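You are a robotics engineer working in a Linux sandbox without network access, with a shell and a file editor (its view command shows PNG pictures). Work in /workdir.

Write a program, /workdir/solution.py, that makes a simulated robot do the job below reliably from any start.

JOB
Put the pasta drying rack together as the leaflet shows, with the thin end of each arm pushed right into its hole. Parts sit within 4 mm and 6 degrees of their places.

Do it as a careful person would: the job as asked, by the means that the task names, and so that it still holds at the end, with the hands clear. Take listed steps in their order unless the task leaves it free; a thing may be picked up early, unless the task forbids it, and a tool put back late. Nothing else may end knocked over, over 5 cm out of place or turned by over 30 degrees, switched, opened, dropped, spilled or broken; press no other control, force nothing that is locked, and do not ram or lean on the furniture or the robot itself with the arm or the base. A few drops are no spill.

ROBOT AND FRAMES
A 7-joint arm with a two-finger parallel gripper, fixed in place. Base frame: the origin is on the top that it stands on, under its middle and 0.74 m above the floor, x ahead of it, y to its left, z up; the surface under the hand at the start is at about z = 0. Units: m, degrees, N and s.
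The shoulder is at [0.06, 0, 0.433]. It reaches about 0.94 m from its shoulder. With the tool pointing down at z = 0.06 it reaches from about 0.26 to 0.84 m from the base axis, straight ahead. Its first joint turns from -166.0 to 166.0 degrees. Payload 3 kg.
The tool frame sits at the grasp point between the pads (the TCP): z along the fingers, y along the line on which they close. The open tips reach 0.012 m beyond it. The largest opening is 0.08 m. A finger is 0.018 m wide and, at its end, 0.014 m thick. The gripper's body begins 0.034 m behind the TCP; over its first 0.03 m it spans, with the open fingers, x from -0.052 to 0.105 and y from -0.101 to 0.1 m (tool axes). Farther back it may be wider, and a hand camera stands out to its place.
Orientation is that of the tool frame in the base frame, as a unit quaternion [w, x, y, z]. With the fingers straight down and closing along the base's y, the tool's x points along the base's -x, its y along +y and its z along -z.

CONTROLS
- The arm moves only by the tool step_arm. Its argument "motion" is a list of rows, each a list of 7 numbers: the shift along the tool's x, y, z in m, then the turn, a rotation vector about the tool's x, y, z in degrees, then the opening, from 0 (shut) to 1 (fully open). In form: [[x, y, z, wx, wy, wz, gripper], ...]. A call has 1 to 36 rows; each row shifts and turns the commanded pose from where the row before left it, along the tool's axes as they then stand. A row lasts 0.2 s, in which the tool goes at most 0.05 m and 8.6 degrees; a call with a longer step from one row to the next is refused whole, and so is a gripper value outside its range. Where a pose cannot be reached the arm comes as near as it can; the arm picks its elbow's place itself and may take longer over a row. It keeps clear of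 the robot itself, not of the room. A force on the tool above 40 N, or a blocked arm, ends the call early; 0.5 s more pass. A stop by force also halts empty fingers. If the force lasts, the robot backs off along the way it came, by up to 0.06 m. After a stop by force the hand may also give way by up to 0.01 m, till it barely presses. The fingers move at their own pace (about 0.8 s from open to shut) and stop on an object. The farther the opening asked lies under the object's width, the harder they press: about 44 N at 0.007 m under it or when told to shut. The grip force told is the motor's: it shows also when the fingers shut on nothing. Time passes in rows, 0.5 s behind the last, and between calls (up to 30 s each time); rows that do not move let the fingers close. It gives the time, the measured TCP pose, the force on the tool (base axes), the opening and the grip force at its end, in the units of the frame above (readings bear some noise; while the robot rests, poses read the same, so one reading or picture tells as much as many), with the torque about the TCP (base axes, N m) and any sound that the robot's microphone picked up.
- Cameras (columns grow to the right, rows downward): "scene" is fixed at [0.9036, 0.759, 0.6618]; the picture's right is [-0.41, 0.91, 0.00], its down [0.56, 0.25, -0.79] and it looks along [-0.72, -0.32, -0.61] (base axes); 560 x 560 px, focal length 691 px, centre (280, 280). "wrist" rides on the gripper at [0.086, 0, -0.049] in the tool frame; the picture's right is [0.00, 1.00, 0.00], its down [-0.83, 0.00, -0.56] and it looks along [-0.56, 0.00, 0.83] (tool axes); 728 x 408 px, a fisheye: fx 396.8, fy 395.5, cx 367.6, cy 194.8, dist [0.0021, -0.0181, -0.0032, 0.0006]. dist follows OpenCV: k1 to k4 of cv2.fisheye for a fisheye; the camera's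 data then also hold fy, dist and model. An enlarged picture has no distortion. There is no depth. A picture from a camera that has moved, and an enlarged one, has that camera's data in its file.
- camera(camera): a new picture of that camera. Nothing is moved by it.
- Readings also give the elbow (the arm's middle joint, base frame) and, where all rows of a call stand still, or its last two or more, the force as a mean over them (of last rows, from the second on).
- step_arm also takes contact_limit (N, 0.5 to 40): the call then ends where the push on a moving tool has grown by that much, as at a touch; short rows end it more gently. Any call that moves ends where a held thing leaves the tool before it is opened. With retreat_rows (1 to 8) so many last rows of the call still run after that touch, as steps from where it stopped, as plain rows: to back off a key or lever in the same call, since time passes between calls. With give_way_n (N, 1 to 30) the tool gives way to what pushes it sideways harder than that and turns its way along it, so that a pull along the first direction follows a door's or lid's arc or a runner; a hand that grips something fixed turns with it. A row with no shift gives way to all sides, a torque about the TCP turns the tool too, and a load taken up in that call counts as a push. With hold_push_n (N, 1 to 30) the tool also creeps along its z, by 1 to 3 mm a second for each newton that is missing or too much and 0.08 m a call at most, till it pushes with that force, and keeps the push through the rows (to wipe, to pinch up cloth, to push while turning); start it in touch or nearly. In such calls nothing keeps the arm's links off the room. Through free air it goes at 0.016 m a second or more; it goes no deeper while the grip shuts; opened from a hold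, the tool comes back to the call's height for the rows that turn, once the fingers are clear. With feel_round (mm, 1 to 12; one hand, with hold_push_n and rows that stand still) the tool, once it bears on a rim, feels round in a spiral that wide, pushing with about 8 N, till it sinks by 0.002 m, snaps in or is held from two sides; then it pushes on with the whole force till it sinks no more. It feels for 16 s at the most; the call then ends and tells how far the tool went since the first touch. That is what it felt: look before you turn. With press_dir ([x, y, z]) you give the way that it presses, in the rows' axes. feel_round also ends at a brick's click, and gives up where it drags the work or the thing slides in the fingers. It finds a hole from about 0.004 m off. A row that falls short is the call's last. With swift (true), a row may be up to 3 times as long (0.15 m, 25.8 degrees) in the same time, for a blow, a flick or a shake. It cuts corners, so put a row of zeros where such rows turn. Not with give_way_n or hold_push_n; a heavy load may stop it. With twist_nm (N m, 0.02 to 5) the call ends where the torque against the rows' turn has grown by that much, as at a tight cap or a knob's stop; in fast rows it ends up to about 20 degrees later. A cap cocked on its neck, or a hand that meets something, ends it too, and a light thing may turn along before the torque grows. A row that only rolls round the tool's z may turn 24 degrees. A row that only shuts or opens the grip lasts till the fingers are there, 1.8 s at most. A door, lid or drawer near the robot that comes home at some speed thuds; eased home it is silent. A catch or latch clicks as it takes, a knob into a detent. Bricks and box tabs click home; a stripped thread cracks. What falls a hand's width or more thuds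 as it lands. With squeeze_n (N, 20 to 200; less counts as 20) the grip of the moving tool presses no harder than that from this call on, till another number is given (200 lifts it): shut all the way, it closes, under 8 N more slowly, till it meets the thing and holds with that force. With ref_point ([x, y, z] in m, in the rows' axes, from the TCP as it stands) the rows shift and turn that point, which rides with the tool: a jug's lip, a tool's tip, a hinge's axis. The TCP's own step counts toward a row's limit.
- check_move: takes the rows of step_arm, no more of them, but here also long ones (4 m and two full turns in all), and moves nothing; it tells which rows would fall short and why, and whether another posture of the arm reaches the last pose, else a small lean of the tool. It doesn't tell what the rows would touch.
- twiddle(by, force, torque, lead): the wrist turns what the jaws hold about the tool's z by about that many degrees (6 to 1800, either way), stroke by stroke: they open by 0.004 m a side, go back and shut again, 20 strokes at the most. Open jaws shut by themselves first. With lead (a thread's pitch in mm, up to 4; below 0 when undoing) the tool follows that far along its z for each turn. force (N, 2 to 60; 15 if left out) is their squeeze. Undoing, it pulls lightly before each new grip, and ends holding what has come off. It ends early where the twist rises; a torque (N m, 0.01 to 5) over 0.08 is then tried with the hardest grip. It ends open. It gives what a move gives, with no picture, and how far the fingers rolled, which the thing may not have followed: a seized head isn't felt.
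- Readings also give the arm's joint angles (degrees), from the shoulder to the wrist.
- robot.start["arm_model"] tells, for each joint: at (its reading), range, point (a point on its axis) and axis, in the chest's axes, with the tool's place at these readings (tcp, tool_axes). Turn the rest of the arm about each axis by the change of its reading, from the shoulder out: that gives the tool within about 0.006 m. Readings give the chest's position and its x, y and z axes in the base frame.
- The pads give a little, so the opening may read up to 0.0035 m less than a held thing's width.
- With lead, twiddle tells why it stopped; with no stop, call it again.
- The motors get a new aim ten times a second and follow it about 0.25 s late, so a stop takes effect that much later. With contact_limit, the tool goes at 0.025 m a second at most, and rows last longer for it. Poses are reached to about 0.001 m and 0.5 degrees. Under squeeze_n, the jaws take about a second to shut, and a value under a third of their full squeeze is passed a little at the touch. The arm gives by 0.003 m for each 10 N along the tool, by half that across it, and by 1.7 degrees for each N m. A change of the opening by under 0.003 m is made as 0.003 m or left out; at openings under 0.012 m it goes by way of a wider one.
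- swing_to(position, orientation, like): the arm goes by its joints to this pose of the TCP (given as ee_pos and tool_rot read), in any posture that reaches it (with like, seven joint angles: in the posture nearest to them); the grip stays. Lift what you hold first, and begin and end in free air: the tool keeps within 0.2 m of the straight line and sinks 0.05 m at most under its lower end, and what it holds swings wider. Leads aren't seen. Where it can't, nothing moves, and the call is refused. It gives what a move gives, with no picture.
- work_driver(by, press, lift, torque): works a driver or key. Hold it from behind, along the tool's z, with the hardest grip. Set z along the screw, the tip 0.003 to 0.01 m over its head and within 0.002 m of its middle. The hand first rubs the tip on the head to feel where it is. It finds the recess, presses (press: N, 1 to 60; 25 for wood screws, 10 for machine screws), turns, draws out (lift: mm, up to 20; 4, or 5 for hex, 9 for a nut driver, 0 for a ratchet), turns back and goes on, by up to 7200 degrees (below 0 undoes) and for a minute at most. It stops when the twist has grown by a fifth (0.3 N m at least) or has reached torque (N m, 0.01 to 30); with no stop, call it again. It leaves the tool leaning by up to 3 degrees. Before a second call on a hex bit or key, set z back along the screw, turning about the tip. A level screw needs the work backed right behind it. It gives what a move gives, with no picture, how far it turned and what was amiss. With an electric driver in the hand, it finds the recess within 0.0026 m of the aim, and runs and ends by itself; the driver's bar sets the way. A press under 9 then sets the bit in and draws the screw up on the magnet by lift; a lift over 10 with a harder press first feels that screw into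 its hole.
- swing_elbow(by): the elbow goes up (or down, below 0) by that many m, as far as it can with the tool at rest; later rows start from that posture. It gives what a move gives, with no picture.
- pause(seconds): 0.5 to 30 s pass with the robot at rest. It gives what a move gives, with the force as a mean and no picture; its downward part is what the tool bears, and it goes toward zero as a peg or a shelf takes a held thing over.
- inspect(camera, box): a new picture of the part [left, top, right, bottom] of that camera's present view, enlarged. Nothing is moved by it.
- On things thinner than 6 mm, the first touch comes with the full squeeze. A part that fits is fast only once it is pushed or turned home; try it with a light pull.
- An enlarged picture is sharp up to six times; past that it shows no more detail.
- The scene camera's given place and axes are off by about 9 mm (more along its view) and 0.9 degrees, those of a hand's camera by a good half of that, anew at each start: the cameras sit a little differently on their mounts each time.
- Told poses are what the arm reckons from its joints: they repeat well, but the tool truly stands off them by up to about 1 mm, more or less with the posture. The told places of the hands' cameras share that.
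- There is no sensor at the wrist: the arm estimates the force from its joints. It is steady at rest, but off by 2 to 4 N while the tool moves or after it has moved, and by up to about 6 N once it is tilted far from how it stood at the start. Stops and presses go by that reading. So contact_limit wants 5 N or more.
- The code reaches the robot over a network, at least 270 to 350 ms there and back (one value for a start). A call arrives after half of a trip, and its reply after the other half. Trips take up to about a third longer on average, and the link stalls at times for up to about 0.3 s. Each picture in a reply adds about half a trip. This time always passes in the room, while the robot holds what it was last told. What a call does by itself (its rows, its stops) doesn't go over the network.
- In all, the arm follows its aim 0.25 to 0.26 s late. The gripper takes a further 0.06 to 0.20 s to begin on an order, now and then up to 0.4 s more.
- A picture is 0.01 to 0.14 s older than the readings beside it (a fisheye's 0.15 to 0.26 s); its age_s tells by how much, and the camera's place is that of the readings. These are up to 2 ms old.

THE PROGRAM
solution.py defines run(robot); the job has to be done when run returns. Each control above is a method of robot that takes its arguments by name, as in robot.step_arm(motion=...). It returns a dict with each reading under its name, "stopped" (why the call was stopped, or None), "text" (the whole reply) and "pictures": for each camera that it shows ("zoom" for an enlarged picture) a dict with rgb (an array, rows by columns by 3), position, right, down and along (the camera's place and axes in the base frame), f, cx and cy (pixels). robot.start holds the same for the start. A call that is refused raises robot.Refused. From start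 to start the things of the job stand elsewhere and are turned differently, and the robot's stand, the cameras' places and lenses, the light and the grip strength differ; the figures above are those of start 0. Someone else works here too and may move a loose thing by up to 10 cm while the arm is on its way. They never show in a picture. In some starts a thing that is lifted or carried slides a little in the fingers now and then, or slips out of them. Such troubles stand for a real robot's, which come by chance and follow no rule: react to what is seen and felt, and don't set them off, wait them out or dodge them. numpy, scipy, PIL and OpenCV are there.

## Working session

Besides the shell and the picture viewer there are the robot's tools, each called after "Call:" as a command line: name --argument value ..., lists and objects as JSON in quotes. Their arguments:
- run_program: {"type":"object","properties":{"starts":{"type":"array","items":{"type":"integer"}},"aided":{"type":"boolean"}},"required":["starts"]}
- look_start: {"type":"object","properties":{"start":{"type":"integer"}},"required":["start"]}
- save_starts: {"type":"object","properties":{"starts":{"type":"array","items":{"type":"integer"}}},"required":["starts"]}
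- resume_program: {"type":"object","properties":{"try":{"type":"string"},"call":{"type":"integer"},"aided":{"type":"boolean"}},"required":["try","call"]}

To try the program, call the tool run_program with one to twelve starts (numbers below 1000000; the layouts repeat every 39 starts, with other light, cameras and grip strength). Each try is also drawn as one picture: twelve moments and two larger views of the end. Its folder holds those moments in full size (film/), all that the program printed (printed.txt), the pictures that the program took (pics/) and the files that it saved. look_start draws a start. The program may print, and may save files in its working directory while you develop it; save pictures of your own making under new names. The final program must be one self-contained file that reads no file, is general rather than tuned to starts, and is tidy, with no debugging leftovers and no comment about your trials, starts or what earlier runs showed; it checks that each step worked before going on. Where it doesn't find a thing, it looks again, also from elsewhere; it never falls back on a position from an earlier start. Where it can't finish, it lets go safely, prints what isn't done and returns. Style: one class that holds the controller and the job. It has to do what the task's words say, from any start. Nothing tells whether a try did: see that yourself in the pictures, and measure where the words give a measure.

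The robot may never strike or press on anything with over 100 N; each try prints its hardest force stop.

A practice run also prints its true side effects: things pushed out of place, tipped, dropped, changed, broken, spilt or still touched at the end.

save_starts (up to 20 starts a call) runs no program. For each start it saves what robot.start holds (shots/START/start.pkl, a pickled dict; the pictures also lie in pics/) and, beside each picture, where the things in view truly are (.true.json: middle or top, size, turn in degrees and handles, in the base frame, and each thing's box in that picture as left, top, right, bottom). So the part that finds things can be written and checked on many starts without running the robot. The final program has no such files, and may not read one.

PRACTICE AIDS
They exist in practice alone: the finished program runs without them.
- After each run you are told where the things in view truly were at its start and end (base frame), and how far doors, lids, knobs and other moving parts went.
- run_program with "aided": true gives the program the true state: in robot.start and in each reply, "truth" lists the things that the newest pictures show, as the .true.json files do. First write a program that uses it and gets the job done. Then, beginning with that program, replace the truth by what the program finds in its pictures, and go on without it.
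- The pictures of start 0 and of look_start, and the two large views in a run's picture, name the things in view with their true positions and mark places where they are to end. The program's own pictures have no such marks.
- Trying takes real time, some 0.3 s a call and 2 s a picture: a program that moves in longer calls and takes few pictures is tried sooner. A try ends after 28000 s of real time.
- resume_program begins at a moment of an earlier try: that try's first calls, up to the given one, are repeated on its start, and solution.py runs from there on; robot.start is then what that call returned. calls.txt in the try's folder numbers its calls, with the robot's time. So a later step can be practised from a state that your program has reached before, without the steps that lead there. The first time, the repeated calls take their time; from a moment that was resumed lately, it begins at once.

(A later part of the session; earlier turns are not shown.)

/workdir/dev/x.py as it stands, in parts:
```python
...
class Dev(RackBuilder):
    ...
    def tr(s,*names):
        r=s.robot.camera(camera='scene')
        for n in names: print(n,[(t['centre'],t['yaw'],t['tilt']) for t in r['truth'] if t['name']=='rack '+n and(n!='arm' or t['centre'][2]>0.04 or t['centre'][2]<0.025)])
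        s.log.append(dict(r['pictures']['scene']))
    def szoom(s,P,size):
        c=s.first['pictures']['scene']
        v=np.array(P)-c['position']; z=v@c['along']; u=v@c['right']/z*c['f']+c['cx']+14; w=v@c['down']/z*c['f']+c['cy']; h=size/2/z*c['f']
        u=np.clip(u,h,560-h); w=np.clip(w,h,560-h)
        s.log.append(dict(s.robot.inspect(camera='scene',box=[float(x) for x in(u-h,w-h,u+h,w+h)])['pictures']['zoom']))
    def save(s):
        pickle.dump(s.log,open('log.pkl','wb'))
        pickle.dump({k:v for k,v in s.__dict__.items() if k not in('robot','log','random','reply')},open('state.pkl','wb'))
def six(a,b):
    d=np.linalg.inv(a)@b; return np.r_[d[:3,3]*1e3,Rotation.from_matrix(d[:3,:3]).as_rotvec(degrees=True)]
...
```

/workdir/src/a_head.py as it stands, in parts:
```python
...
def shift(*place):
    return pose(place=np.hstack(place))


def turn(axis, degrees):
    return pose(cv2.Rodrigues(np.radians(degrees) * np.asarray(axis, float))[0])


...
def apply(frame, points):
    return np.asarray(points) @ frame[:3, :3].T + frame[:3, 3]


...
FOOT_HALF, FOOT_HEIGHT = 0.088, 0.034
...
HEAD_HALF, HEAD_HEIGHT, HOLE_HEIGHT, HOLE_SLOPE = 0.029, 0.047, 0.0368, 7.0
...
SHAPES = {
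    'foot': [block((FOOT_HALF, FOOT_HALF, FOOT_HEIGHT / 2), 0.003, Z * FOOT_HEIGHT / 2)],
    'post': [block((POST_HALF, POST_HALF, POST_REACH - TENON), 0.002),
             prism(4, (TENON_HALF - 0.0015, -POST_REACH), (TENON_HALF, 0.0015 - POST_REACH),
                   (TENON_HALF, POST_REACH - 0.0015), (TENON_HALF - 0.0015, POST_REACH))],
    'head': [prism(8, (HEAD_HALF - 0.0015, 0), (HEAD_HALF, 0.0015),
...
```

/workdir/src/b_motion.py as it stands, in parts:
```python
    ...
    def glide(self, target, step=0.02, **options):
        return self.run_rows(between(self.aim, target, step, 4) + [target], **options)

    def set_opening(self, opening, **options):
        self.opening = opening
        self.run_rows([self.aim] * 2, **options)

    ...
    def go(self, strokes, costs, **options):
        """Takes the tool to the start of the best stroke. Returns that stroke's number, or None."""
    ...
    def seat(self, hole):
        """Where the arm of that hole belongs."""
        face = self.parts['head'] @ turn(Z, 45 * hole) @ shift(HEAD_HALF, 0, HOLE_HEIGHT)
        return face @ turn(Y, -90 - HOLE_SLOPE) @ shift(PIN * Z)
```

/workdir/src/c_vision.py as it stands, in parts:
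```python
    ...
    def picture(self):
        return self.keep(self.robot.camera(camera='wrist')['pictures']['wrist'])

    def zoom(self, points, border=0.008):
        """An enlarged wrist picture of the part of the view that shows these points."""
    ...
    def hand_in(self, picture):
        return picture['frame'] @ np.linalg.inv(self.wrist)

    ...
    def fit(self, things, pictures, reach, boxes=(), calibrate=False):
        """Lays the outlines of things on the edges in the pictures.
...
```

```bash
cd /workdir; cat src/b_motion.py
```

```text
    # ---- The arm's kinematics ----

    def model_arm(self, start):
        model, chest = start['arm_model'], np.array(start['chest position'])
        self.reference, self.limits = np.radians(model['at']), np.radians(model['range'])
        self.pivots, self.hinges = np.array(model['point']) + chest, unit(np.array(model['axis']))
        self.twists = np.zeros((7, 4, 4))
        for twist, pivot, hinge in zip(self.twists, self.pivots, self.hinges):
            twist[:3, :3], twist[:3, 3] = np.cross(np.eye(3), hinge), np.cross(pivot, hinge)
        self.flange = axes(np.array(model['tcp']) + chest, *np.array(model['tool_axes'])[[0, 2]])
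        upright = self.links(UPRIGHT[None])[0]
        self.link_balls = {
            joint: np.c_[apply(np.linalg.inv(upright[joint]), np.array(row)[:, :3] + self.pivots[1]),
                         np.array(row)[:, 3]]
            for joint, row in LINKS.items()}

    def links(self, postures):
        """How each link is moved from the reference posture."""
        angle = (postures - self.reference)[..., None, None]
        moves = np.eye(4) + np.sin(angle) * self.twists + (1 - np.cos(angle)) * (self.twists @ self.twists)
        for joint in range(1, 7):
            moves[:, joint] = moves[:, joint - 1] @ moves[:, joint]
        return moves

    def forward(self, postures):
        """The tool's poses and Jacobians."""
        moves = self.links(postures)
        tools = moves[:, 6] @ self.flange
        hinges = (moves[..., :3, :3] @ self.hinges[..., None])[..., 0]
        pivots = (moves[..., :3, :3] @ self.pivots[..., None])[..., 0] + moves[..., :3, 3]
        columns = np.concatenate([np.cross(hinges, tools[:, None, :3, 3] - pivots), hinges], 2)
        return tools, columns.transpose(0, 2, 1)

    def solve(self, targets, postures, rounds, spare):
        """Moves postures to the targets by the least joint motion, as the robot does."""
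        low, high = self.limits[:, 0] + spare, self.limits[:, 1] - spare
        for _ in range(rounds):
            tools, jacobian = self.forward(postures)
            spin = Rotation.from_matrix(targets[:, :3, :3] @ tools[:, :3, :3].transpose(0, 2, 1))
            error = np.c_[targets[:, :3, 3] - tools[:, :3, 3], spin.as_rotvec()]
            normal = jacobian @ jacobian.transpose(0, 2, 1) + 1e-4 * np.eye(6)
            step = (jacobian.transpose(0, 2, 1) @ np.linalg.solve(normal, error[..., None]))[..., 0]
            step /= np.maximum(1, np.abs(step).max(1, keepdims=True) / 0.4)
            postures = np.clip(postures + step, low, high)
        return postures, np.linalg.norm(error * [1, 1, 1, 0.1, 0.1, 0.1], axis=1) < 5e-4

    # ---- What is in the way ----

    def obstacles(self, without=()):
        """Boxes, as (frame, half sizes, padding)."""
        boxes = [(shift(0, 0, -0.5), (3, 3, 0.5), 0),
                 (shift(-0.03, 0.04, 0.05), (0.185, 0.2, 0.05), 0),
                 (shift(-0.165, 0.15, 0.7), (0, 0, 0.7), 0.06)]
        if self.board is not None:
            # Behind the board stand the leaflet, cloths and the wall.
            near = [(np.eye(4), (*BOARD_HALF, BOARD_TOP), 0),
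                    (shift(0, 0.168, 0) @ turn(X, 56) @ shift(0, 0.16, -0.1), (0.7, 0.16, 0.1), 0),
                    (shift(0.2, 0.3, 0), (0.14, 0.11, 0.09), 0.02),
                    (shift(0, 0.9, 0), (3, 0.5, 3), 0)]
            near += [(shift(side * 0.2125, y, 0.02), (0.086, 0.006, 0.008), 0)
                     for side in (-1, 1) for y in RAILS_Y]
            boxes += [(self.board @ frame, half, padding) for frame, half, padding in near]
        things = list(self.parts.items()) + [('arm', arm) for arm in self.loose_arms]
        things += [('arm', self.seat(hole)) for hole in self.filled]
        for kind, place in things:
            if kind not in without:
                boxes += [(place @ frame, half, padding) for frame, half, padding in BOXES[kind]]
        return boxes

    def clearance(self, postures, opening=None, loaded=True):
        """The least room round the robot and its load; the upper links count as a little thicker."""
        finger = np.array(FINGER) + [0, (self.opening if opening is None else opening) / 2, 0, 0]
        hand = np.vstack([np.array(HAND) + [0, 0, 0, 0.003], finger, finger * [1, -1, 1, 1]])
        if self.held and loaded:
            load = np.array(LOADS[self.held[0]])
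            hand = np.vstack([hand, np.c_[apply(self.held[1], load[:, :3]), load[:, 3]]])
        rows = {joint: row + [0, 0, 0, 0.01] for joint, row in self.link_balls.items()}
        rows[6] = np.c_[apply(self.flange, hand[:, :3]), hand[:, 3]]
        moves = self.links(postures)
        centres = np.concatenate([moves[:, joint, :3, :3] @ row[:, :3].T + moves[:, joint, :3, 3:]
                                  for joint, row in rows.items()], 2).astype(np.float32)
        radii = np.concatenate([row[:, 3] for row in rows.values()]).astype(np.float32)
        far_end = len(rows[2]) + len(rows[3])
        trunk = centres[:, :, far_end:] - self.pivots[1][:, None]
        trunk[:, 2] = np.maximum(trunk[:, 2] - 0.1, 0)
        room = (np.linalg.norm(trunk, axis=1) - 0.13 - radii[far_end:]).min(1)
        for frame, half, padding in self.obstacles():
            back = np.linalg.inv(frame).astype(np.float32)
            out = np.abs(back[:3, :3] @ centres + back[:3, 3:]) - np.float32(half)[:, None]
            distance = np.sqrt((np.maximum(out, 0) ** 2).sum(1)) + np.minimum(out.max(1), 0)
            room = np.minimum(room, (distance - radii).min(1) - padding)
        return room

    # ---- Planning ----

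    def seeds(self, tool):
        """Postures to start from, with the elbow and the wrist to either side."""
        bearing = heading(tool[:3, 3] - 0.2 * tool[:3, 2])
        roll = (bearing + 180 - heading(np.cross(tool[:3, 1], -Z)) + 225) % 360 - 225
        guesses = [(bearing + side, 20, -side, 115, 0, 50, last) for side in (0, -35, 35, -70, 70)
                   for last in (roll, roll + 360 * (1 if roll < -45 else -1)) if -290 < last < 200]
        return np.vstack([np.clip(np.radians(guesses), *self.limits.T), self.joints])

    def choose(self, strokes, costs, opening=None, least=0.001, loaded=1):
        """Ranks ways to run one of several strokes (equally long lists of tool poses).

        Returns (stroke's number, posture at its first pose) pairs, best first. The load
        is minded on the first `loaded` poses only.
        """
        strokes = np.array(strokes)
        seeds = [self.seeds(stroke[0]) for stroke in strokes]
        which = np.repeat(np.arange(len(strokes)), [len(s) for s in seeds])
        postures, good = self.solve(strokes[which, 0], np.vstack(seeds), 25, 0.12)
        which, first = which[good], postures[good]
        postures, room, ease = first, np.full(len(first), np.inf), np.full(len(first), np.inf)
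        for k in range(strokes.shape[1]):
            if not len(which):
                return []
            postures, good = self.solve(strokes[which, k], postures, 6, 0.07)
            here = self.clearance(postures, opening, k < loaded)
            room = np.minimum(room, here)
            stiffness = np.linalg.svd(self.forward(postures)[1], compute_uv=False)[:, -1]
            spare = np.minimum(postures - self.limits[:, 0], self.limits[:, 1] - postures).min(1)
            ease = np.minimum(ease, np.minimum(stiffness / 0.12, spare / 0.35))
            good &= (here > (max(least, 0.008) if k == 0 else least)) & (ease > 0.2) & (postures[:, 5] < 2.3)
            which, first, postures, room, ease = (a[good] for a in (which, first, postures, room, ease))
        cost = (np.asarray(costs)[which] + 2 * (1 - np.minimum(room / 0.012, 1)) ** 2
                + 3 * (1 - np.minimum(ease, 1)) ** 2 + 0.08 * np.linalg.norm(first - self.joints, axis=1)
                + 0.15 * first[:, 2] ** 2 + 0.05 * first[:, 4] ** 2)
        return [(which[k], first[k]) for k in np.argsort(cost)]

    def route(self, goal):
        """Postures through which straight joint motions lead to the goal, or None."""
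        ends = np.array([self.joints, goal])
        end_room = self.clearance(ends)
        end_places = self.forward(ends)[0][:, :3, 3]

        def is_free(a, b, wanted):
            postures = np.linspace(a, b, 2 + int(np.abs(a - b) @ [36, 36, 30, 24, 12, 12, 8]))
            away = np.linalg.norm(self.forward(postures)[0][:, None, :3, 3] - end_places, axis=2)
            needed = np.minimum(wanted, (np.minimum(end_room, wanted) - 0.003 + 0.08 * away).min(1))
            return (self.clearance(postures[::6]) > needed[::6]).all() and (self.clearance(postures) > needed).all()

        for wanted, count in ((0.03, 200), (0.015, 400), (0.006, 600)):
            if is_free(*ends, wanted):
                return [goal]
            share = np.clip(self.random.uniform(-0.5, 1.5, (count, 1)), 0, 1)
            size = self.random.uniform(0.1, 1, (count, 1))
            scatter = self.random.normal([0, -0.35, 0, -0.1, 0, 0, 0], [0.4, 0.3, 0.3, 0.3, 0.3, 0.3, 0.3], (count, 7))
            nodes = np.clip(ends[0] + share * (ends[1] - ends[0]) + size * scatter,
                            self.limits[:, 0] + 0.1, self.limits[:, 1] - 0.1)
            nodes = np.vstack([ends, nodes[(self.clearance(nodes) > wanted) & (nodes[:, 5] < 2.2)]])
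            lengths = np.linalg.norm((nodes[:, None] - nodes) * [1, 1, 0.8, 0.8, 0.4, 0.4, 0.3], axis=2) + 0.25
            lengths = lengths ** 1.3
            checked = set()
            while len(checked) < 2 * count:
                before = dijkstra(lengths, indices=1, return_predecessors=True)[1]
                if before[0] < 0:
                    break
                path = [0]
                while path[-1] != 1:
                    path.append(before[path[-1]])
                for a, b in zip(path, path[1:]):
                    if (a, b) not in checked:
                        checked.add((a, b))
                        if not is_free(nodes[a], nodes[b], wanted):
                            lengths[a, b] = lengths[b, a] = np.inf
                            break
                else:
                    return list(nodes[path[1:]])
        return None

    # ---- Moving ----

    def read(self, reply):
        w, x, y, z = reply['tool_rot']
        self.tool = pose(Rotation.from_quat([x, y, z, w]).as_matrix(), reply['ee_pos'])
        self.joints = np.radians(reply['joint angles'])
        self.width, self.force = reply['grip_width'], np.array(reply['ft_force'])
        return reply

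    def run_rows(self, poses, **options):
        """Commands the tool through the poses. Returns whether it got to the last one."""
        rows, before = [], self.aim
        for target in poses:
            step = np.linalg.inv(before) @ target
            spin = Rotation.from_matrix(step[:3, :3]).as_rotvec(degrees=True)
            rows.append([*step[:3, 3].tolist(), *spin.tolist(), self.opening / FULL_OPENING])
            before = target
        for k in range(0, len(rows), 36):
            reply = self.read(self.robot.step_arm(motion=rows[k:k + 36], **options))
            if reply['stopped']:
                break
        distance, angle = gap(self.tool, before)
        arrived = not reply['stopped'] and distance < 0.008 and angle < 3
        self.aim = before if arrived else self.tool.copy()
        return arrived

    def glide(self, target, step=0.02, **options):
        return self.run_rows(between(self.aim, target, step, 4) + [target], **options)

    def set_opening(self, opening, **options):
        self.opening = opening
        self.run_rows([self.aim] * 2, **options)

    def swing(self, posture):
        """Goes to a posture by the joints, in pieces that keep the tool near a straight line."""
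        places = self.forward(np.linspace(self.joints, posture, 9))[0][:, :3, 3]
        bow = np.linalg.norm(places - np.linspace(places[0], places[-1], 9), axis=1).max()
        if bow > 0.08 or places[:, 2].min() < places[[0, -1], 2].min() - 0.025:
            return self.swing((self.joints + posture) / 2) and self.swing(posture)
        target = self.forward(posture[None])[0][0]
        x, y, z, w = Rotation.from_matrix(target[:3, :3]).as_quat().tolist()
        try:
            reply = self.read(self.robot.swing_to(position=target[:3, 3].tolist(), orientation=[w, x, y, z],
                                                  like=np.degrees(posture).tolist()))
        except self.robot.Refused:
            return False
        arrived = not reply['stopped'] and gap(self.tool, target)[0] < 0.008
        self.aim = target if arrived else self.tool.copy()
        return arrived

    def go(self, strokes, costs, **options):
        """Takes the tool to the start of the best stroke. Returns that stroke's number, or None."""
        ranked = self.choose(strokes, costs, **options)
        for number, posture in ranked[:2] + ranked[2::max(1, len(ranked) // 4)]:
            path = self.route(posture)
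            if path is not None and all(self.swing(step) for step in path):
                return number
        return None

    def seat(self, hole):
        """Where the arm of that hole belongs."""
        face = self.parts['head'] @ turn(Z, 45 * hole) @ shift(HEAD_HALF, 0, HOLE_HEIGHT)
        return face @ turn(Y, -90 - HOLE_SLOPE) @ shift(PIN * Z)
```

```bash
cd /workdir; cat src/c_vision.py; echo ------; cat dev/mk.sh dev/cal9.py dev/x.py dev/e5.py; echo -----; cat tools/off.py tools/lg.py tools/m.py
```

```text
    # ---- Pictures ----

    def keep(self, picture):
        """Adds the told camera pose, the hand's state and a smoothed copy to a picture."""
        frame = pose(np.column_stack([picture[key] for key in ('right', 'down', 'along')]), picture['position'])
        smooth = cv2.GaussianBlur(picture['rgb'].astype(np.float32), (0, 0), 0.8)
        return dict(picture, frame=frame, smooth=smooth, width=self.width, mounted=True)

    def picture(self):
        return self.keep(self.robot.camera(camera='wrist')['pictures']['wrist'])

    def zoom(self, points, border=0.008):
        """An enlarged wrist picture of the part of the view that shows these points."""
        seen = apply(np.linalg.inv(self.tool @ self.wrist @ self.mount), points)
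        pixels = self.project(self.lens, seen)
        size = np.array(self.lens['rgb'].shape[1::-1])
        reach = np.ptp(np.clip(pixels, 0, size), axis=0).max() / 2 + border * self.lens['f'] / seen[:, 2].mean()
        reach = np.clip(reach, 40, size[1] / 2)
        middle = np.clip((pixels.min(0) + pixels.max(0)) / 2, reach, size - reach)
        box = np.r_[middle - reach, middle + reach].round().astype(int).tolist()
        return self.keep(self.robot.inspect(camera='wrist', box=box)['pictures']['zoom'])

    def eye(self, picture):
        """Where the camera truly stood."""
        return picture['frame'] @ self.mount if picture['mounted'] else picture['frame']

    def hand_in(self, picture):
        return picture['frame'] @ np.linalg.inv(self.wrist)

    @staticmethod
    def project(picture, points):
        """Pixels of points given in the camera's frame."""
        flat = points[..., :2] / np.maximum(points[..., 2:], 1e-4)
        if 'dist' in picture:
            radius = np.linalg.norm(flat, axis=-1, keepdims=True) + 1e-9
            angle = np.arctan(radius)
            flat = flat * angle * np.polyval([*picture['dist'][::-1], 1], angle ** 2) / radius
        return flat * [picture['f'], picture.get('fy', picture['f'])] + [picture['cx'] - 0.5, picture['cy'] - 0.5]

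    def in_sight(self, picture, points, boxes=()):
        """Which points lie in the picture with neither the hand nor one of the boxes before them."""
        eye = self.eye(picture)
        seen = apply(np.linalg.inv(eye), points)
        pixels = self.project(picture, seen)
        clear = (seen[:, 2] > 0.015) & ((pixels > 3) & (pixels < np.array(picture['rgb'].shape[1::-1]) - 4)).all(1)
        boxes = list(boxes)
        if picture['mounted']:
            for side, (y, z, half) in itertools.product((-1, 1), FINGER_BOXES):
                frame = self.hand_in(picture) @ shift(0, side * (picture['width'] / 2 + y), z)
                boxes.append((frame, half, 0.0015))
        for frame, half, padding in boxes:
            back = np.linalg.inv(frame)
            origin = apply(back, eye[:3, 3])
            rays = apply(back, points) - origin + 1e-12
            hits = (np.array([-1, 1])[:, None, None] * (np.array(half) + padding) - origin) / rays
            enter, leave = hits.min(0).max(1), hits.max(0).min(1)
            clear &= (enter > leave) | (enter > 1) | (leave < 0)
        return clear

    # ---- Measuring parts by their outlines ----

    def outline(self, picture, kind, place):
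        """Points along a part's outline, in its own frame, and the outward normals in the picture."""
        view = np.linalg.inv(self.eye(picture)) @ place
        pieces = [apply(view, corners) for corners in SHAPES[kind]]
        flats = [np.float32(piece[:, :2] / np.maximum(piece[:, 2:], 0.002)) for piece in pieces]
        hulls = [cv2.convexHull(flat, returnPoints=False).ravel() for flat in flats]
        points, normals = [], []
        for k, (piece, hull) in enumerate(zip(pieces, hulls)):
            first, along = piece[hull], piece[np.roll(hull, -1)] - piece[hull]
            lengths = np.linalg.norm(self.project(picture, first + along) - self.project(picture, first), axis=1)
            ends = np.r_[0, np.cumsum(np.minimum(lengths, 3000) + 1e-6)]
            side, share = np.divmod(np.interp(np.arange(2, ends[-1], 5), ends, np.arange(len(ends))), 1)
            side = side.astype(int)
            on = first[side] + share[:, None] * along[side]
            tangent = unit(self.project(picture, on + 1e-4 * unit(along[side])) - self.project(picture, on))
            outer = np.ones(len(on), bool)
            for other in set(range(len(pieces))) - {k}:
                rim = flats[other][hulls[other]]
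                out = unit((np.roll(rim, -1, 0) - rim)[:, ::-1] * [1, -1])
                outer &= (((on[:, :2] / on[:, 2:])[:, None] - rim) * out).sum(2).max(1) > 2 / picture['f']
            points.append(on[outer])
            normals.append(tangent[outer, ::-1] * [1, -1])
        return apply(np.linalg.inv(view), np.vstack(points)), np.vstack(normals)

    @staticmethod
    def edges(picture, pixels, normals, reach):
        """How far along each normal the best edge lies, in pixels, and whether there is one."""
        steps = np.arange(-reach - 1.5, reach + 1.6, 0.5)
        profile = 0
        for aside in (-1.5, 0, 1.5):
            spots = np.float32(pixels[:, None] + steps[:, None] * normals[:, None]
                               + aside * normals[:, None, ::-1] * [1, -1])
            profile += cv2.remap(picture['smooth'], spots[..., 0], spots[..., 1], cv2.INTER_CUBIC,
                                 borderMode=cv2.BORDER_REPLICATE) / 3
        change, steps = profile[:, 2:] - profile[:, :-2], steps[1:-1]
        strength = np.sqrt((change ** 2).sum(2) + 2 * (change[..., 0] - change[..., 2]) ** 2)
        left, here, right = strength[:, :-2], strength[:, 1:-1], strength[:, 2:]
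        score = here * ((here >= left) & (here > right)) * np.exp(-0.5 * (steps[1:-1] / reach) ** 2)
        best = np.arange(len(pixels)), score.argmax(1)
        bend = np.minimum(left[best] - 2 * here[best] + right[best], -1e-6)
        return steps[1:-1][best[1]] + 0.25 * (left[best] - right[best]) / bend, score[best] > 4

    def fit(self, things, pictures, reach, boxes=(), calibrate=False):
        """Lays the outlines of things on the edges in the pictures.

        Each thing is (kind, guessed pose, spread), the spread being how far the guess may be
        off along and about its own axes (m, degrees). With calibrate, the wrist camera's seat
        is fitted too. Returns for each thing its pose and the share of its outline on edges.
        """
        spreads = np.array([spread for _, _, spread in things] + [MOUNT_SPREAD], float)
        spreads[:, 3:] = np.radians(spreads[:, 3:])
        spreads = spreads.ravel() * np.repeat([1] * len(things) + [calibrate], 6)
        moves, mount = np.zeros((len(things) + 1, 6)), self.mount
        for reach in [*np.geomspace(reach, 0.0006, 2 + int(np.log2(reach / 0.0004))), 0.0004, 0.0004]:
            rows, misses, support = [], [], np.zeros((len(things), 2))
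            for (k, (kind, guess, _)), picture in itertools.product(enumerate(things), pictures):
                place = guess @ nudge(moves[k])
                points, normals = self.outline(picture, kind, place)
                shown = self.in_sight(picture, apply(place, points), boxes)
                if shown.sum() < 5:
                    continue
                view = np.linalg.inv(self.eye(picture)) @ place
                points, normals, seen = points[shown], normals[shown], apply(view, points[shown])
                pixels = self.project(picture, seen)
                window = max(2.0, reach * picture['f'] / np.median(np.linalg.norm(seen, axis=1)))
                miss, found = self.edges(picture, pixels, normals, window)
                support[k] += (found & (np.abs(miss) < window / 2)).sum(), len(miss)
                slope = np.column_stack([((self.project(picture, seen + 1e-6 * way) - pixels) * normals).sum(1) / 1e-6
                                         for way in np.eye(3)])
                own = slope @ view[:3, :3]
                row = np.zeros((len(miss), len(moves), 6))
                row[:, k] = np.c_[own, np.cross(points, own)]
                row[:, -1] = -np.c_[slope, np.cross(seen, slope)] * picture['mounted']
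                rows.append(row[found].reshape(-1, len(spreads)) * spreads / (window / 4))
                misses.append(miss[found] / (window / 4))
            if not rows:
                break
            rows, misses = np.vstack(rows), np.concatenate(misses)
            so_far, step = moves.ravel() / np.maximum(spreads, 1e-12), np.zeros(len(spreads))
            for softness in (4, 2, 1, 1, 1, 1):
                weighted = rows.T * 0.15 / (1 + ((rows @ step - misses) / softness) ** 2)
                step = np.linalg.solve(weighted @ rows + np.eye(len(step)), weighted @ misses - so_far)
            moves += (step * spreads).reshape(-1, 6)
            self.mount = mount @ nudge(moves[-1])
        return [(guess @ nudge(move), hits / max(count, 30))
                for (_, guess, _), move, (hits, count) in zip(things, moves, support)]
------
cd /workdir; cat src/*.py dev/cal9.py dev/x.py dev/$1.py > solution.py
M9=np.array([[0.9999994587694422, 0.0009611485414189571, -0.00039831432809805473, -0.0018983503142449834], [-0.0009623683341193448, 0.9999948134171364, -0.0030735949661874797, -0.0014048732999815143], [0.00039535808088914825, 0.0030739766277603463, 0.9999951971683064, -0.010172794537241882], [0.0, 0.0, 0.0, 1.0]])
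P9=np.array([[[0.7091885090616935, 0.7050179643858346, -0.001152607958530191, 0.5605934313675306], [-0.7050176388699878, 0.7091893864139038, 0.0007369376213968513, -0.21726676592965405], [0.0013369715926050375, 0.00028998124847635226, 0.9999990642074801, 0.012090631281138908], [0.0, 0.0, 0.0, 1.0]], [[0.0011814541176826876, 0.7036004060496582, -0.7105948724631526, 0.549222930260454], [-0.0015749559133946495, 0.7105957963050444, 0.7035987022340724, 0.012459363608612857], [0.9999980618361411, 0.00028788601246311057, 0.00194767594972739, 0.025401521719371684], [0.0, 0.0, 0.0, 1.0]], [[0.6721912092273127, 0.7403775643270984, 0.0002011857369555277, 0.7659082242488764], [-0.7403774897205274, 0.6721912344542738, -0.0003421035887414638, -0.2140441385666363], [-0.0003885211106594701, 8.1005634102583e-05, 0.9999999212437137, 0.012613295521192463], [0.0, 0.0, 0.0, 1.0]], [[-0.0006719602974779159, 0.7083856666387548, 0.7058252586640164, 0.5216445807504055], [-0.0006765863146504998, -0.7058255785223289, 0.7083853435331497, -0.051804084056510345], [0.9999995453480555, -1.5448843771964648e-06, 0.0009535708132537388, 0.02906905408055573], [0.0, 0.0, 0.0, 1.0]], [[-0.0008533432036297904, 0.7082120369573116, 0.7059992793991734, 0.48979339858021315], [-0.0008590066095358346, -0.7059997951149285, 0.7082115160058637, -0.02007672476295], [0.9999992669542421, -2.110563415491607e-06, 0.0012108189476245162, 0.028961150431216352], [0.0, 0.0, 0.0, 1.0]], [[-0.0007452250265639618, 0.7078801030045271, 0.7063322195737356, 0.4578966687619878], [-0.0007498183390783544, -0.7063326127002256, 0.7078797058869052, 0.011720606231864524], [0.999999441203903, -2.091179094638896e-06, 0.0010571582231639874, 0.028844953980934483], [0.0, 0.0, 0.0, 1.0]], [[2.352774897658077e-05, 0.7080649024578586, 0.7061473595162615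, 0.42605735528747624], [2.367896131683804e-05, -0.7061473599082131, 0.7080649020619277, 0.043622771015413904], [0.9999999994408759, 6.166273513322912e-08, -3.3380299259506006e-05, 0.028851406449803777], [0.0, 0.0, 0.0, 1.0]], [[-0.0004997962975914928, 0.7122065115794664, 0.7019698248966749, 0.7269896629689329], [-0.0005059762595276006, -0.7019700028214896, 0.7122063318483083, -0.25531442575349417], [0.9999997470938109, 7.780214765440002e-07, 0.0007112015951706495, 0.029976736889872554], [0.0, 0.0, 0.0, 1.0]], [[-9.262753180848491e-05, 0.708303952001327, 0.7059075739765386, 0.7591637143338453], [-9.3254416759076e-05, -0.7059075800536876, 0.708303945862481, -0.28819831249002514], [0.999999991359877, -2.205528215457291e-07, 0.00013143894875730587, 0.029110924071302915], [0.0, 0.0, 0.0, 1.0]], [[4.7140791114110825e-05, 0.7647882287679757, 0.6442817418751584, 0.7897705922901233], [5.1605424170917884e-05, -0.6442817435936536, 0.7647882270320339, -0.31904294075288564], [0.999999997555313, -2.804289482002915e-06, -6.983917203987991e-05, 0.02902065326064159], [0.0, 0.0, 0.0, 1.0]], [[1.2608883199360413e-05, 0.710432882124126, 0.7037649606479593, 0.8333814954727937], [1.2732619288820694e-05, -0.7037649607609118, 0.7104328820100269, -0.35856786469326507], [0.9999999998374483, 3.0060824882591737e-09, -1.791936160838293e-05, 0.029227361739415165], [0.0, 0.0, 0.0, 1.0]]])
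B9=np.array([[0.7106689638822719, 0.7035265622359174, 0.0, 0.5966586953005915], [-0.7035265622352138, 0.7106689638829826, 0.0, -0.18189489662529087], [0.0, -0.0, 0.9999999999989999, 0.0], [0.0, 0.0, 0.0, 1.0]])
A9=np.array([[[0.0, 0.7106689638829826, 0.7035265622359173, 0.5216238761494472], [0.0, -0.7035265622359173, 0.7106689638829826, -0.05177080531096453], [0.999999999998, 0.0, -0.0, 0.029], [0.0, 0.0, 0.0, 1.0]], [[0.0, 0.7106689638829826, 0.7035265622359173, 0.48962387614944713], [0.0, -0.7035265622359173, 0.7106689638829826, -0.019770805310964527], [0.999999999998, 0.0, -0.0, 0.029], [0.0, 0.0, 0.0, 1.0]], [[0.0, 0.7106689638829826, 0.7035265622359173, 0.45762387614944716], [0.0, -0.7035265622359173, 0.7106689638829826, 0.012229194689035473], [0.999999999998, 0.0, -0.0, 0.029], [0.0, 0.0, 0.0, 1.0]], [[0.0, 0.7106689638829826, 0.7035265622359173, 0.42562387614944713], [0.0, -0.7035265622359173, 0.7106689638829826, 0.04322919468903547], [0.999999999998, 0.0, -0.0, 0.029], [0.0, 0.0, 0.0, 1.0]], [[0.0, 0.7106689638829826, 0.7035265622359173, 0.7276238761494472], [0.0, -0.7035265622359173, 0.7106689638829826, -0.2557708053109645], [0.999999999998, 0.0, -0.0, 0.029], [0.0, 0.0, 0.0, 1.0]], [[0.0, 0.7106689638829826, 0.7035265622359173, 0.7596238761494472], [0.0, -0.7035265622359173, 0.7106689638829826, -0.2877708053109645], [0.999999999998, 0.0, -0.0, 0.029], [0.0, 0.0, 0.0, 1.0]], [[0.0, 0.7106689638829826, 0.7035265622359173, 0.7916238761494472], [0.0, -0.7035265622359173, 0.7106689638829826, -0.3187708053109645], [0.999999999998, 0.0, -0.0, 0.029], [0.0, 0.0, 0.0, 1.0]], [[0.0, 0.7106689638829826, 0.7035265622359173, 0.8236238761494472], [0.0, -0.7035265622359173, 0.7106689638829826, -0.3507708053109645], [0.999999999998, 0.0, -0.0, 0.029], [0.0, 0.0, 0.0, 1.0]]])

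import pickle, time
np.set_printoptions(precision=2,suppress=True,linewidth=160)
class Dev(RackBuilder):
    def __init__(s,robot,state=None):
        s.log=[]; s.loud=False
        if state is None: super().__init__(robot)
        else:
            s.__dict__.update(state); s.robot=robot; s.random=np.random.default_rng(0); s.read(robot.start); s.model_arm(s.first)
        s.calls=0
    def keep(s,p):
        p=super().keep(p); s.log.append({k:v for k,v in p.items() if k!='smooth'}); return p
    def read(s,r):
        s.reply=r; r=super().read(r)
        if s.loud or r['stopped']: print('   t',r['time'],'z %.1f'%(s.tool[2,3]*1e3),'off',(s.tool[:3,3]-s.want[:3,3])*1e3 if s.loud else '','F',s.force,'w',s.width,(r['stopped'] or '')[:60],r['text'].split('time:')[0].strip()[:200],[l for l in r['text'].splitlines() if 'sound' in l or 'hear' in l] or '')
        return r
    def run_rows(s,poses,**k): s.want=poses[-1]; return super().run_rows(poses,**k)
    def tr(s,*names):
        r=s.robot.camera(camera='scene')
        for n in names: print(n,[(t['centre'],t['yaw'],t['tilt']) for t in r['truth'] if t['name']=='rack '+n and(n!='arm' or t['centre'][2]>0.04 or t['centre'][2]<0.025)])
        s.log.append(dict(r['pictures']['scene']))
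    def szoom(s,P,size):
        c=s.first['pictures']['scene']
        v=np.array(P)-c['position']; z=v@c['along']; u=v@c['right']/z*c['f']+c['cx']+14; w=v@c['down']/z*c['f']+c['cy']; h=size/2/z*c['f']
        u=np.clip(u,h,560-h); w=np.clip(w,h,560-h)
        s.log.append(dict(s.robot.inspect(camera='scene',box=[float(x) for x in(u-h,w-h,u+h,w+h)])['pictures']['zoom']))
    def save(s):
        pickle.dump(s.log,open('log.pkl','wb'))
        pickle.dump({k:v for k,v in s.__dict__.items() if k not in('robot','log','random','reply')},open('state.pkl','wb'))
def six(a,b):
    d=np.linalg.inv(a)@b; return np.r_[d[:3,3]*1e3,Rotation.from_matrix(d[:3,:3]).as_rotvec(degrees=True)]
def dev9(robot):
    b=Dev(robot); b.first=robot.start; b.mount=M9; b.board=B9; b.parts=dict(foot=P9[0],post=P9[1],head=P9[2]); b.loose_arms=list(P9[3:7])+list(A9[4:]); return b
def run(robot):
    b=dev9(robot); inv=np.linalg.inv
    post=b.parts['post']; foot=b.parts['foot']
    G=[]
    for e in(1,-1):
        d=e*post[:3,2]
        for L,t in((0.135,24),):
            G.append(axes(post[:3,3]-d*(L-POST_REACH),d,-Z)@turn(Y,t)@shift(0,0,-0.003))
    b.set_opening(0.044)
    k=b.go([[shift(0.06*Z)@g,g] for g in G],[0]*len(G),least=-0.002); g=G[k]; print('grasp',k,np.degrees(b.joints))
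    b.loud=True
    b.glide(shift(0.015*Z)@g); b.glide(g,0.005,contact_limit=8); b.set_opening(0)
    b.opening=0; b.held=('post',inv(b.tool)@axes(post[:3,3],Z,g[:3,0]*[1,1,0])); del b.parts['post']
    b.glide(shift(0.06*Z)@g); b.loud=False
    seats=[foot@shift(0,0,FOOT_HEIGHT+0.09)@turn(Z,90*k)@turn(X,180) for k in range(4)]
    T=[s@inv(b.held[1]) for s in seats]
    k=b.go([[shift(0.06*Z)@t,shift(0.02*Z)@t,t] for t in T],[0]*4,opening=0.026); print('seat',k,np.degrees(b.joints)); seat=seats[k]
    b.glide(shift(0.035*Z)@T[k])
    pic=b.zoom(apply(b.tool@b.held[1],[[0,0,-0.02],[0,0,0.07]]),0.02); hand=b.hand_in(pic)
    (p,s),=b.fit([('post',hand@b.held[1],(0.003,0.002,0,1,3,0.3))],[pic],0.003); print('in hand',six(hand@b.held[1],p),s)
    b.held=('post',inv(hand)@p); t=seat@inv(b.held[1]); b.loud=True
    tip=lambda:(inv(seat)@b.tool@b.held[1]@shift(0,0,POST_REACH))[:3,3]*1e3-[0,0,114]
    for dz in(0.028,0.024,0.02,0.016,0.01,0.004,0,-0.003,-0.006):
        ok=b.glide(shift(dz*Z)@t,0.002,contact_limit=10); print(dz,'tip',tip())
        if dz==0.028: b.szoom(foot[:3,3]+Z*0.04,0.08)
        if not ok: break
    b.szoom(foot[:3,3]+Z*0.04,0.08); b.tr('post','foot')
    b.save()
-----
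# offline helpers: load the solution's pieces, make a builder with true poses
import glob, pickle, json, numpy as np, time, sys
src=''.join(open(f).read() for f in sorted(glob.glob('/workdir/src/*.py')))
exec(compile(src,'sol','exec'),globals())
np.set_printoptions(precision=3,suppress=True,linewidth=160)
class Fake:
    class Refused(Exception): pass
    def __init__(s,n): s.start=pickle.load(open(f'/workdir/shots/{n}/start.pkl','rb'))
def hd(deg): return np.array([np.cos(np.radians(deg)),np.sin(np.radians(deg)),0])
def truth(n):
    T=json.load(open(f'/workdir/shots/{n}/pics/000_scene.true.json'))['things']
    g=lambda k:[t for t in T if t['name']=='rack '+k]
    arms=g('arm'); C=np.array([a['centre'] for a in arms]); ex=unit(C[7]-C[3]); ey=np.cross(Z,ex)
    board=axes(C.mean(0)*[1,1,0]+0.045*ey,ex,Z)
    f,p,h=g('foot')[0],g('post')[0],g('head')[0]
    parts=dict(foot=axes(np.r_[f['centre'][:2],0.012],hd(f['yaw']),Z),post=axes(np.array(p['centre']),Z,hd(p['yaw']+90)),head=axes(np.r_[h['centre'][:2],0.012],hd(h['yaw']),Z))
    return board,parts,[axes(c+ey*ARM_LENGTH/2,Z,ey) for c in C]
def builder(n):
    b=RackBuilder(Fake(n)); b.board,b.parts,b.loose_arms=truth(n); return b
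import sys, cv2, numpy as np, pickle, glob
# usage: lg.py run cols scale idx...
d=glob.glob('runs/%03d_*'%int(sys.argv[1]))[0]
L=pickle.load(open(d+'/log.pkl','rb'))
cols,sc=int(sys.argv[2]),float(sys.argv[3])
idx=[int(a) for a in sys.argv[4:]] or range(len(L))
ims=[]
for k in idx:
    i=L[k]['rgb'][:,:,::-1].copy()
    i=cv2.resize(i,None,fx=sc,fy=sc,interpolation=cv2.INTER_AREA if sc<1 else cv2.INTER_CUBIC)
    cv2.putText(i,'%d %s'%(k,L[k].get('tag','')),(4,14),0,0.5,(0,255,255),1); ims.append(i)
rows=[ims[i:i+cols] for i in range(0,len(ims),cols)]
W=max(sum(i.shape[1] for i in r) for r in rows); H=sum(max(i.shape[0] for i in r) for r in rows)
M=np.zeros((H,W,3),np.uint8); y=0
for r in rows:
    x=0
    for i in r: M[y:y+i.shape[0],x:x+i.shape[1]]=i; x+=i.shape[1]
    y+=max(i.shape[0] for i in r)
cv2.imwrite('out/a.png',M); print(len(L),M.shape)
import sys, cv2, numpy as np
# usage: m.py out cols scale files...
out,cols,sc=sys.argv[1],int(sys.argv[2]),float(sys.argv[3])
ims=[cv2.imread(f) for f in sys.argv[4:]]
ims=[cv2.resize(i,None,fx=sc,fy=sc,interpolation=cv2.INTER_AREA if sc<1 else cv2.INTER_CUBIC) for i in ims]
h=max(i.shape[0] for i in ims); w=max(i.shape[1] for i in ims)
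rows=(len(ims)+cols-1)//cols
M=np.zeros((rows*h,cols*w,3),np.uint8)
for k,i in enumerate(ims):
    cv2.putText(i,sys.argv[4+k].split('/')[-1][:-4],(4,14),0,0.45,(0,255,255),1)
    M[(k//cols)*h:(k//cols)*h+i.shape[0],(k%cols)*w:(k%cols)*w+i.shape[1]]=i
cv2.imwrite(out,M)
```

View /workdir/start0/pics/000_scene.png

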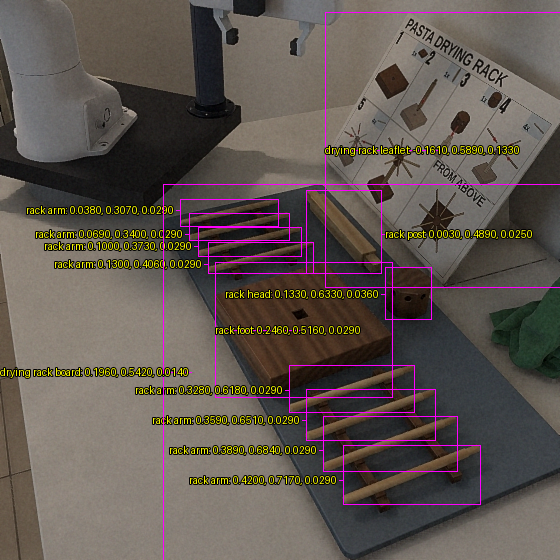

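```bash
cd /workdir; cat runs/009_start9/printed.txt | cut -c1-220; cat runs/009_start9/calls.txt | cut -c1-100; cat tools/feas.py
```

```text
grasp 0 [-10.8  38.5   6.6 118.6  16.3  43.   26. ]
   t 5.7 z 43.3 off [0.19 0.07 0.2 ] F [-1.2  0.1  1.1] w 0.0441   
   t 7.4 z 28.2 off [-0.31  0.27  0.1 ] F [-1.8  0.8  1.6] w 0.0441   
   t 9.0 z 28.4 off [-0.31  0.27  0.3 ] F [-1.2  0.   1.8] w 0.0255   
   t 10.7 z 88.1 off [-0.11 -0.03 -0.  ] F [-0.7  0.5 -0.4] w 0.0255   
seat 3 [ -32.9   27.5   -7.7  125.6   84.5   69.6 -150.5]
in hand [-0.11 -0.08  0.   -0.26  0.06 -0.  ] 0.9857142857142858
   t 20.9 z 186.0 off [0.19 0.27 0.11] F [-1.9  1.3 -2.2] w 0.0255   
0.028 tip [  0.22   0.86 -28.1 ]
   t 22.9 z 182.0 off [-0.01 -0.03  0.11] F [-1.8  0.6 -1.8] w 0.0255   
0.024 tip [  0.57   0.8  -24.1 ]
   t 24.4 z 177.6 off [ 0.59 -0.03 -0.29] F [-1.5  0.7 -2.4] w 0.0255   
0.02 tip [ -0.35   0.01 -19.71]
   t 25.8 z 174.2 off [0.49 0.07 0.31] F [-1.1  0.3 -2.5] w 0.0255   
0.016 tip [ -0.35   0.16 -16.31]
   t 27.5 z 168.4 off [ 0.39 -0.03  0.51] F [-1.3  0.5 -2.6] w 0.0255   
0.01 tip [ -0.21   0.17 -10.51]
   t 29.1 z 162.7 off [0.59 0.07 0.81] F [-2.2  0.6 -3. ] w 0.0255   
0.004 tip [-0.39  0.02 -4.81]
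   t 30.6 z 158.8 off [0.69 0.07 0.91] F [-1.2  0.3 -3.3] w 0.0255   
0 tip [-0.49  0.04 -0.91]
   t 32.0 z 157.9 off [ 0.79 -0.33  3.01] F [-3.1  1.2  2.1] w 0.0255   
-0.003 tip [-0.42  0.03 -0.01]
   t 33.5 z 157.9 off [ 0.89 -0.63  6.01] F [-4.2  3.6  9.7] w 0.0255   
-0.006 tip [-0.71 -0.18 -0.02]
post [([0.561, -0.217, 0.136], 45.0, 0)]
foot [([0.561, -0.217, 0.029], -45.0, 0)]
1 1.5 s step_arm
2 4.1 s swing_to
3 5.7 s step_arm
4 7.4 s step_arm
5 9.0 s step_arm
6 10.7 s step_arm
7 14.0 s swing_to
8 17.0 s swing_to
9 18.5 s step_arm
10 18.8 s inspect
11 20.9 s step_arm
12 21.3 s inspect
13 22.9 s step_arm
14 24.4 s step_arm
15 25.8 s step_arm
16 27.5 s step_arm
17 29.1 s step_arm
18 30.6 s step_arm
19 32.0 s step_arm
20 33.5 s step_arm
21 33.8 s inspect
22 34.3 s camera
exec(open('tools/off.py').read())
def grasps(arm):
    d=arm[:3,2]; out=[]
    for L in (0.07,0.085,0.1,):
        for t in (0,15,30):
            for r in (0,-10,10,-20,20):
                base=axes(arm[:3,3]-d*L,d,np.cross(d,np.cross(-Z,d)))
                out.append((base@turn(X,r)@turn(Y,t)@shift(0,0,-0.003-abs(r)*0.00015),L,t,r))
    return out
for n in map(int,sys.argv[1:]):
    b=builder(n); f=b.parts['foot']
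    k=np.round(heading((np.linalg.inv(b.board)@f)[:3,0])/90); f=f@turn(Z,-90*k); b.parts['foot']=f
    b.parts['post']=f@shift(0,0,0.034+0.09); b.parts['head']=f@shift(0,0,0.214)
    print(n,'robot in board',np.linalg.inv(b.board)[:2,3],'foot',(np.linalg.inv(b.board)@f)[:2,3],round(heading((np.linalg.inv(b.board)@f)[:3,0])))
    line=[]
    for i,arm in enumerate(b.loose_arms):
        G=grasps(arm); b.filled=set()
        rk=b.choose([[shift(0,0,0.045)@g[0],g[0]] for g in G],[0]*len(G),opening=0.022)
        if not rk: line.append('%d:NONE'%i); continue
        Q=np.array([q for _,q in rk]); Q2=b.solve(np.array([G[j][0] for j,_ in rk]),Q,6,0.05)[0]
        ob=b.obstacles; blocked=np.zeros((len(Q),8),bool)
        for h in range(8):
            b.obstacles=lambda: [(b.seat(h)@fr,ha,pa) for fr,ha,pa in BOXES['arm']]
            blocked[:,h]=np.minimum(b.clearance(Q,0.022),b.clearance(Q2,0.022))<0.008
        b.obstacles=ob
        sets=set(tuple(np.flatnonzero(x)) for x in blocked); mins=[s for s in sets if not any(set(o)<set(s) for o in sets)]
        line.append('%d:%s'%(i,'|'.join(''.join(map(str,s)) or '-' for s in mins)))
    print('    ','  '.join(line))
```

```bash
cd /workdir; cat >> dev/x.py <<'EOF'
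def resume(robot,run):
    import glob
    b=Dev(robot,pickle.load(open(glob.glob('/workdir/runs/%03d_*/state.pkl'%run)[0],'rb'))); b.loud=False; return b
inv=np.linalg.inv
EOF
cat > dev/e6.py <<'EOF'
def run(robot):
    b=resume(robot,9); b.loud=True
    foot=b.parts['foot']
    b.glide(shift(0.005*Z)@b.aim,0.002)
    post=b.tool@b.held[1]
    b.set_opening(0.05); b.held=None
    b.glide(b.aim@shift(0,0,-0.06)); b.loud=False
    b.parts['post']=foot@shift(0,0,FOOT_HEIGHT+0.09)
    pic=b.picture()
    (p,s),=b.fit([('post',b.parts['post'],(0.002,0.002,0.001,1,1,1))],[pic],0.003); print('post',six(b.parts['post'],p),s)
    b.tr('post','foot','head')
    head=b.parts['head']
    G=[head@turn(Z,45*k)@shift(0,0,HEAD_HEIGHT-0.016)@turn(X,180) for k in range(8)]
    b.set_opening(0.08)
    del b.parts['head']
    k=b.go([[shift(0.07*Z)@g,g] for g in G],[0]*len(G)); g=G[k]; print('grasp',k,np.degrees(b.joints))
    pic=b.zoom(apply(head,SHAPES['head'][0]))
    (p,s),=b.fit([('head',head,(0.003,0.003,0.0003,0.1,0.1,3))],[pic],0.003); print('head',six(head,p),s)
    g=p@inv(head)@g; head=p
    b.loud=True
    b.glide(shift(0.035*Z)@g); b.glide(g,0.005,contact_limit=8); b.set_opening(0)
    b.held=('head',inv(b.tool)@head)
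    b.glide(shift(0.06*Z)@g); b.loud=False
    b.picture()
    seats=[foot@shift(0,0,FOOT_HEIGHT+0.18)@turn(Z,90*k+45) for k in range(4)]
    T=[s@inv(b.held[1]) for s in seats]
    k=b.go([[shift(0.08*Z)@t,t] for t in T],[0]*4,opening=0.058); print('seat',k,np.degrees(b.joints)); seat=seats[k]
    pic=b.picture(); hand=b.hand_in(pic)
    (p,s),(q,s2)=b.fit([('head',hand@b.held[1],(0.002,0.002,0.002,1,1,1)),('post',b.parts['post'],(0.002,0.002,0.001,1,1,1))],[pic],0.002); print('in hand',six(hand@b.held[1],p),s,six(b.parts['post'],q),s2)
    b.loud=True
    for rot in (0,45):
        t=seat@turn(Z,rot)@inv(b.held[1])
        b.glide(shift(0.032*Z)@t)
        for dz in(0.024,0.02,0.016,0.008,0.002,0,-0.003,-0.006):
            ok=b.glide(shift(dz*Z)@t,0.002,contact_limit=8)
            if not ok: break
        b.szoom(seat[:3,3],0.14); b.tr('post','head')
        if dz<0.01: break
        b.glide(shift(0.032*Z)@t)
    b.seat_=seat@turn(Z,rot)
    b.save()
EOF
sh dev/mk.sh e6
```

```text
(no output)
```

Call:
resume_program --try "009_start9" --call 22 --aided true

```text
start 9: the program ran to its end; ended at 86 s after 35 calls; force stops 0; side effects: dr head is still touched; picture: runs/010_start9/film.png
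truly, at the start (base frame, m): rack foot middle [0.561, -0.217, 0.029], turned -45.0 degrees; rack post middle [0.55, 0.013, 0.025], turned 44.0 degrees; rack head middle [0.767, -0.214, 0.036], turned -48.0 degrees; rack arm middle [0.462, -0.112, 0.029], turned -135.0 degrees; rack arm middle [0.43, -0.08, 0.029], turned -135.0 degrees; rack arm middle [0.398, -0.048, 0.029], turned -135.0 degrees; rack arm middle [0.366, -0.017, 0.029], turned -135.0 degrees; rack arm middle [0.668, -0.316, 0.029], turned -135.0 degrees; rack arm middle [0.7, -0.348, 0.029], turned -135.0 degrees; rack arm middle [0.732, -0.379, 0.029], turned -135.0 degrees; rack arm middle [0.764, -0.411, 0.029], turned -135.0 degrees; drying rack board middle [0.597, -0.181, 0.014], turned -45.0 degrees; drying rack leaflet middle [0.65, 0.162, 0.133], turned -47.0 degrees
truly, at the end (base frame, m): rack foot middle [0.561, -0.217, 0.029], turned -45.0 degrees; rack post middle [0.561, -0.217, 0.136], turned 45.0 degrees; rack head middle [0.561, -0.217, 0.25], turned -45.0 degrees; rack arm middle [0.462, -0.112, 0.029], turned -135.0 degrees; rack arm middle [0.43, -0.08, 0.029], turned -135.0 degrees; rack arm middle [0.398, -0.048, 0.029], turned -135.0 degrees; rack arm middle [0.366, -0.017, 0.029], turned -135.0 degrees; rack arm middle [0.668, -0.316, 0.029], turned -135.0 degrees; rack arm middle [0.7, -0.348, 0.029], turned -135.0 degrees; rack arm middle [0.732, -0.379, 0.029], turned -135.0 degrees; rack arm middle [0.764, -0.411, 0.029], turned -135.0 degrees; drying rack board middle [0.597, -0.182, 0.014], turned -45.0 degrees; drying rack leaflet middle [0.65, 0.162, 0.133], turned -47.0 degrees; green t-shirt middle [0.901, -0.076, 0.032], its own corners (two of the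 hem, then the upper outer ends) [[0.848, -0.135, 0.001], [0.893, -0.078, 0.001], [1.005, -0.111, 0.001], [0.808, -0.061, 0.001]], the middle of its top edge [0.976, -0.033, 0.005], 21% lying open
   t 34.3 z 157.9 off [ 0.89 -0.63  6.01] F [-4.   3.4  9.9] w 0.0255  taken 
   t 36.2 z 157.9 off [ 0.59 -0.53  1.01] F [-1.8  1.3 -1.4] w 0.0255   
   t 37.8 z 156.9 off [ 0.69 -0.43  0.01] F [-3.3  0.7 -2.9] w 0.0497   
   t 39.5 z 181.7 off [0.46 0.45 0.46] F [-2.7  1.  -2. ] w 0.0497   
post [ 0.13  0.38  0.02 -0.25  0.07  0.02] 1.0
post [([0.561, -0.217, 0.136], 45.0, 0)]
foot [([0.561, -0.217, 0.029], -45.0, 0)]
head [([0.767, -0.214, 0.036], -48.0, 0)]
grasp 6 [-16.8  59.4   0.   73.8   0.2  46.9 -59.1]
head [ 0.59  0.5  -0.77 -0.02  0.01 -0.37] 1.0
   t 49.1 z 77.9 off [0.01 0.06 0.06] F [1.2 0.6 1.3] w 0.0798   
   t 51.5 z 42.9 off [-0.29 -0.04  0.06] F [ 0.1 -0.3  2.5] w 0.0798   
   t 53.7 z 43.0 off [-0.19 -0.04  0.16] F [ 0.8 -0.2  1.7] w 0.0577   
   t 55.3 z 103.4 off [0.21 0.06 0.56] F [-0.1 -1.1 -0.1] w 0.0577   
seat 3 [-19.8   6.1  -3.8 125.7   0.9  48.2 -24.5]
in hand [ 0.09  0.01 -0.53  0.22  0.06  0.06] 0.9888888888888889 [ 0.24  0.19 -0.08  0.14 -0.05 -0.17] 1.0
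   t 62.1 z 289.1 off [ 0.16  0.09 -0.15] F [1.6 0.1 0. ] w 0.0577   
   t 64.0 z 281.4 off [ 0.56 -0.11  0.15] F [ 0.6 -0.9 -0.6] w 0.0577   
   t 65.5 z 280.9 off [ 0.56 -0.31  3.65] F [-0.8 -1.2  6.3] w 0.0577   
   t 67.0 z 281.2 off [ 1.36 -0.81  7.95] F [ 0.2 -0.2  2.9] w 0.0577 stopped in row 3: the force on the tool changed by as much a  
post [([0.561, -0.217, 0.136], 45.0, 0)]
head [([0.562, -0.218, 0.274], -90.0, 0)]
   t 69.3 z 288.4 off [-0.24  0.09 -0.85] F [-0.6 -0.3 -1.1] w 0.0577   
   t 72.7 z 289.2 off [-0.32  0.34 -0.05] F [-0.7 -0.3 -0.2] w 0.0577   
   t 74.6 z 280.8 off [ 0.08  0.14 -0.45] F [-0.8 -0.8  0.1] w 0.0577   
   t 76.0 z 276.4 off [-0.02  0.24 -0.85] F [-1.1 -0.5  0.5] w 0.0577   
   t 77.5 z 272.3 off [ 0.28 -0.06 -0.95] F [ 0.6 -0.5  0.6] w 0.0577   
   t 79.3 z 264.6 off [ 0.38 -0.06 -0.65] F [ 0.6 -0.9  1. ] w 0.0577   
   t 81.0 z 258.7 off [ 0.08  0.54 -0.55] F [ 1.7 -1.1  0.1] w 0.0577   
   t 82.2 z 257.2 off [ 0.38  0.24 -0.05] F [ 1.8 -0.4  2.7] w 0.0577   
   t 83.7 z 257.2 off [ 0.28 -0.16  2.95] F [1.4 0.2 7.6] w 0.0577   
   t 85.1 z 257.2 off [ 0.68 -0.16  5.95] F [-0.9  0.4 13.6] w 0.0577   
post [([0.561, -0.217, 0.136], 45.0, 0)]
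head [([0.561, -0.217, 0.25], -45.0, 0)]
```

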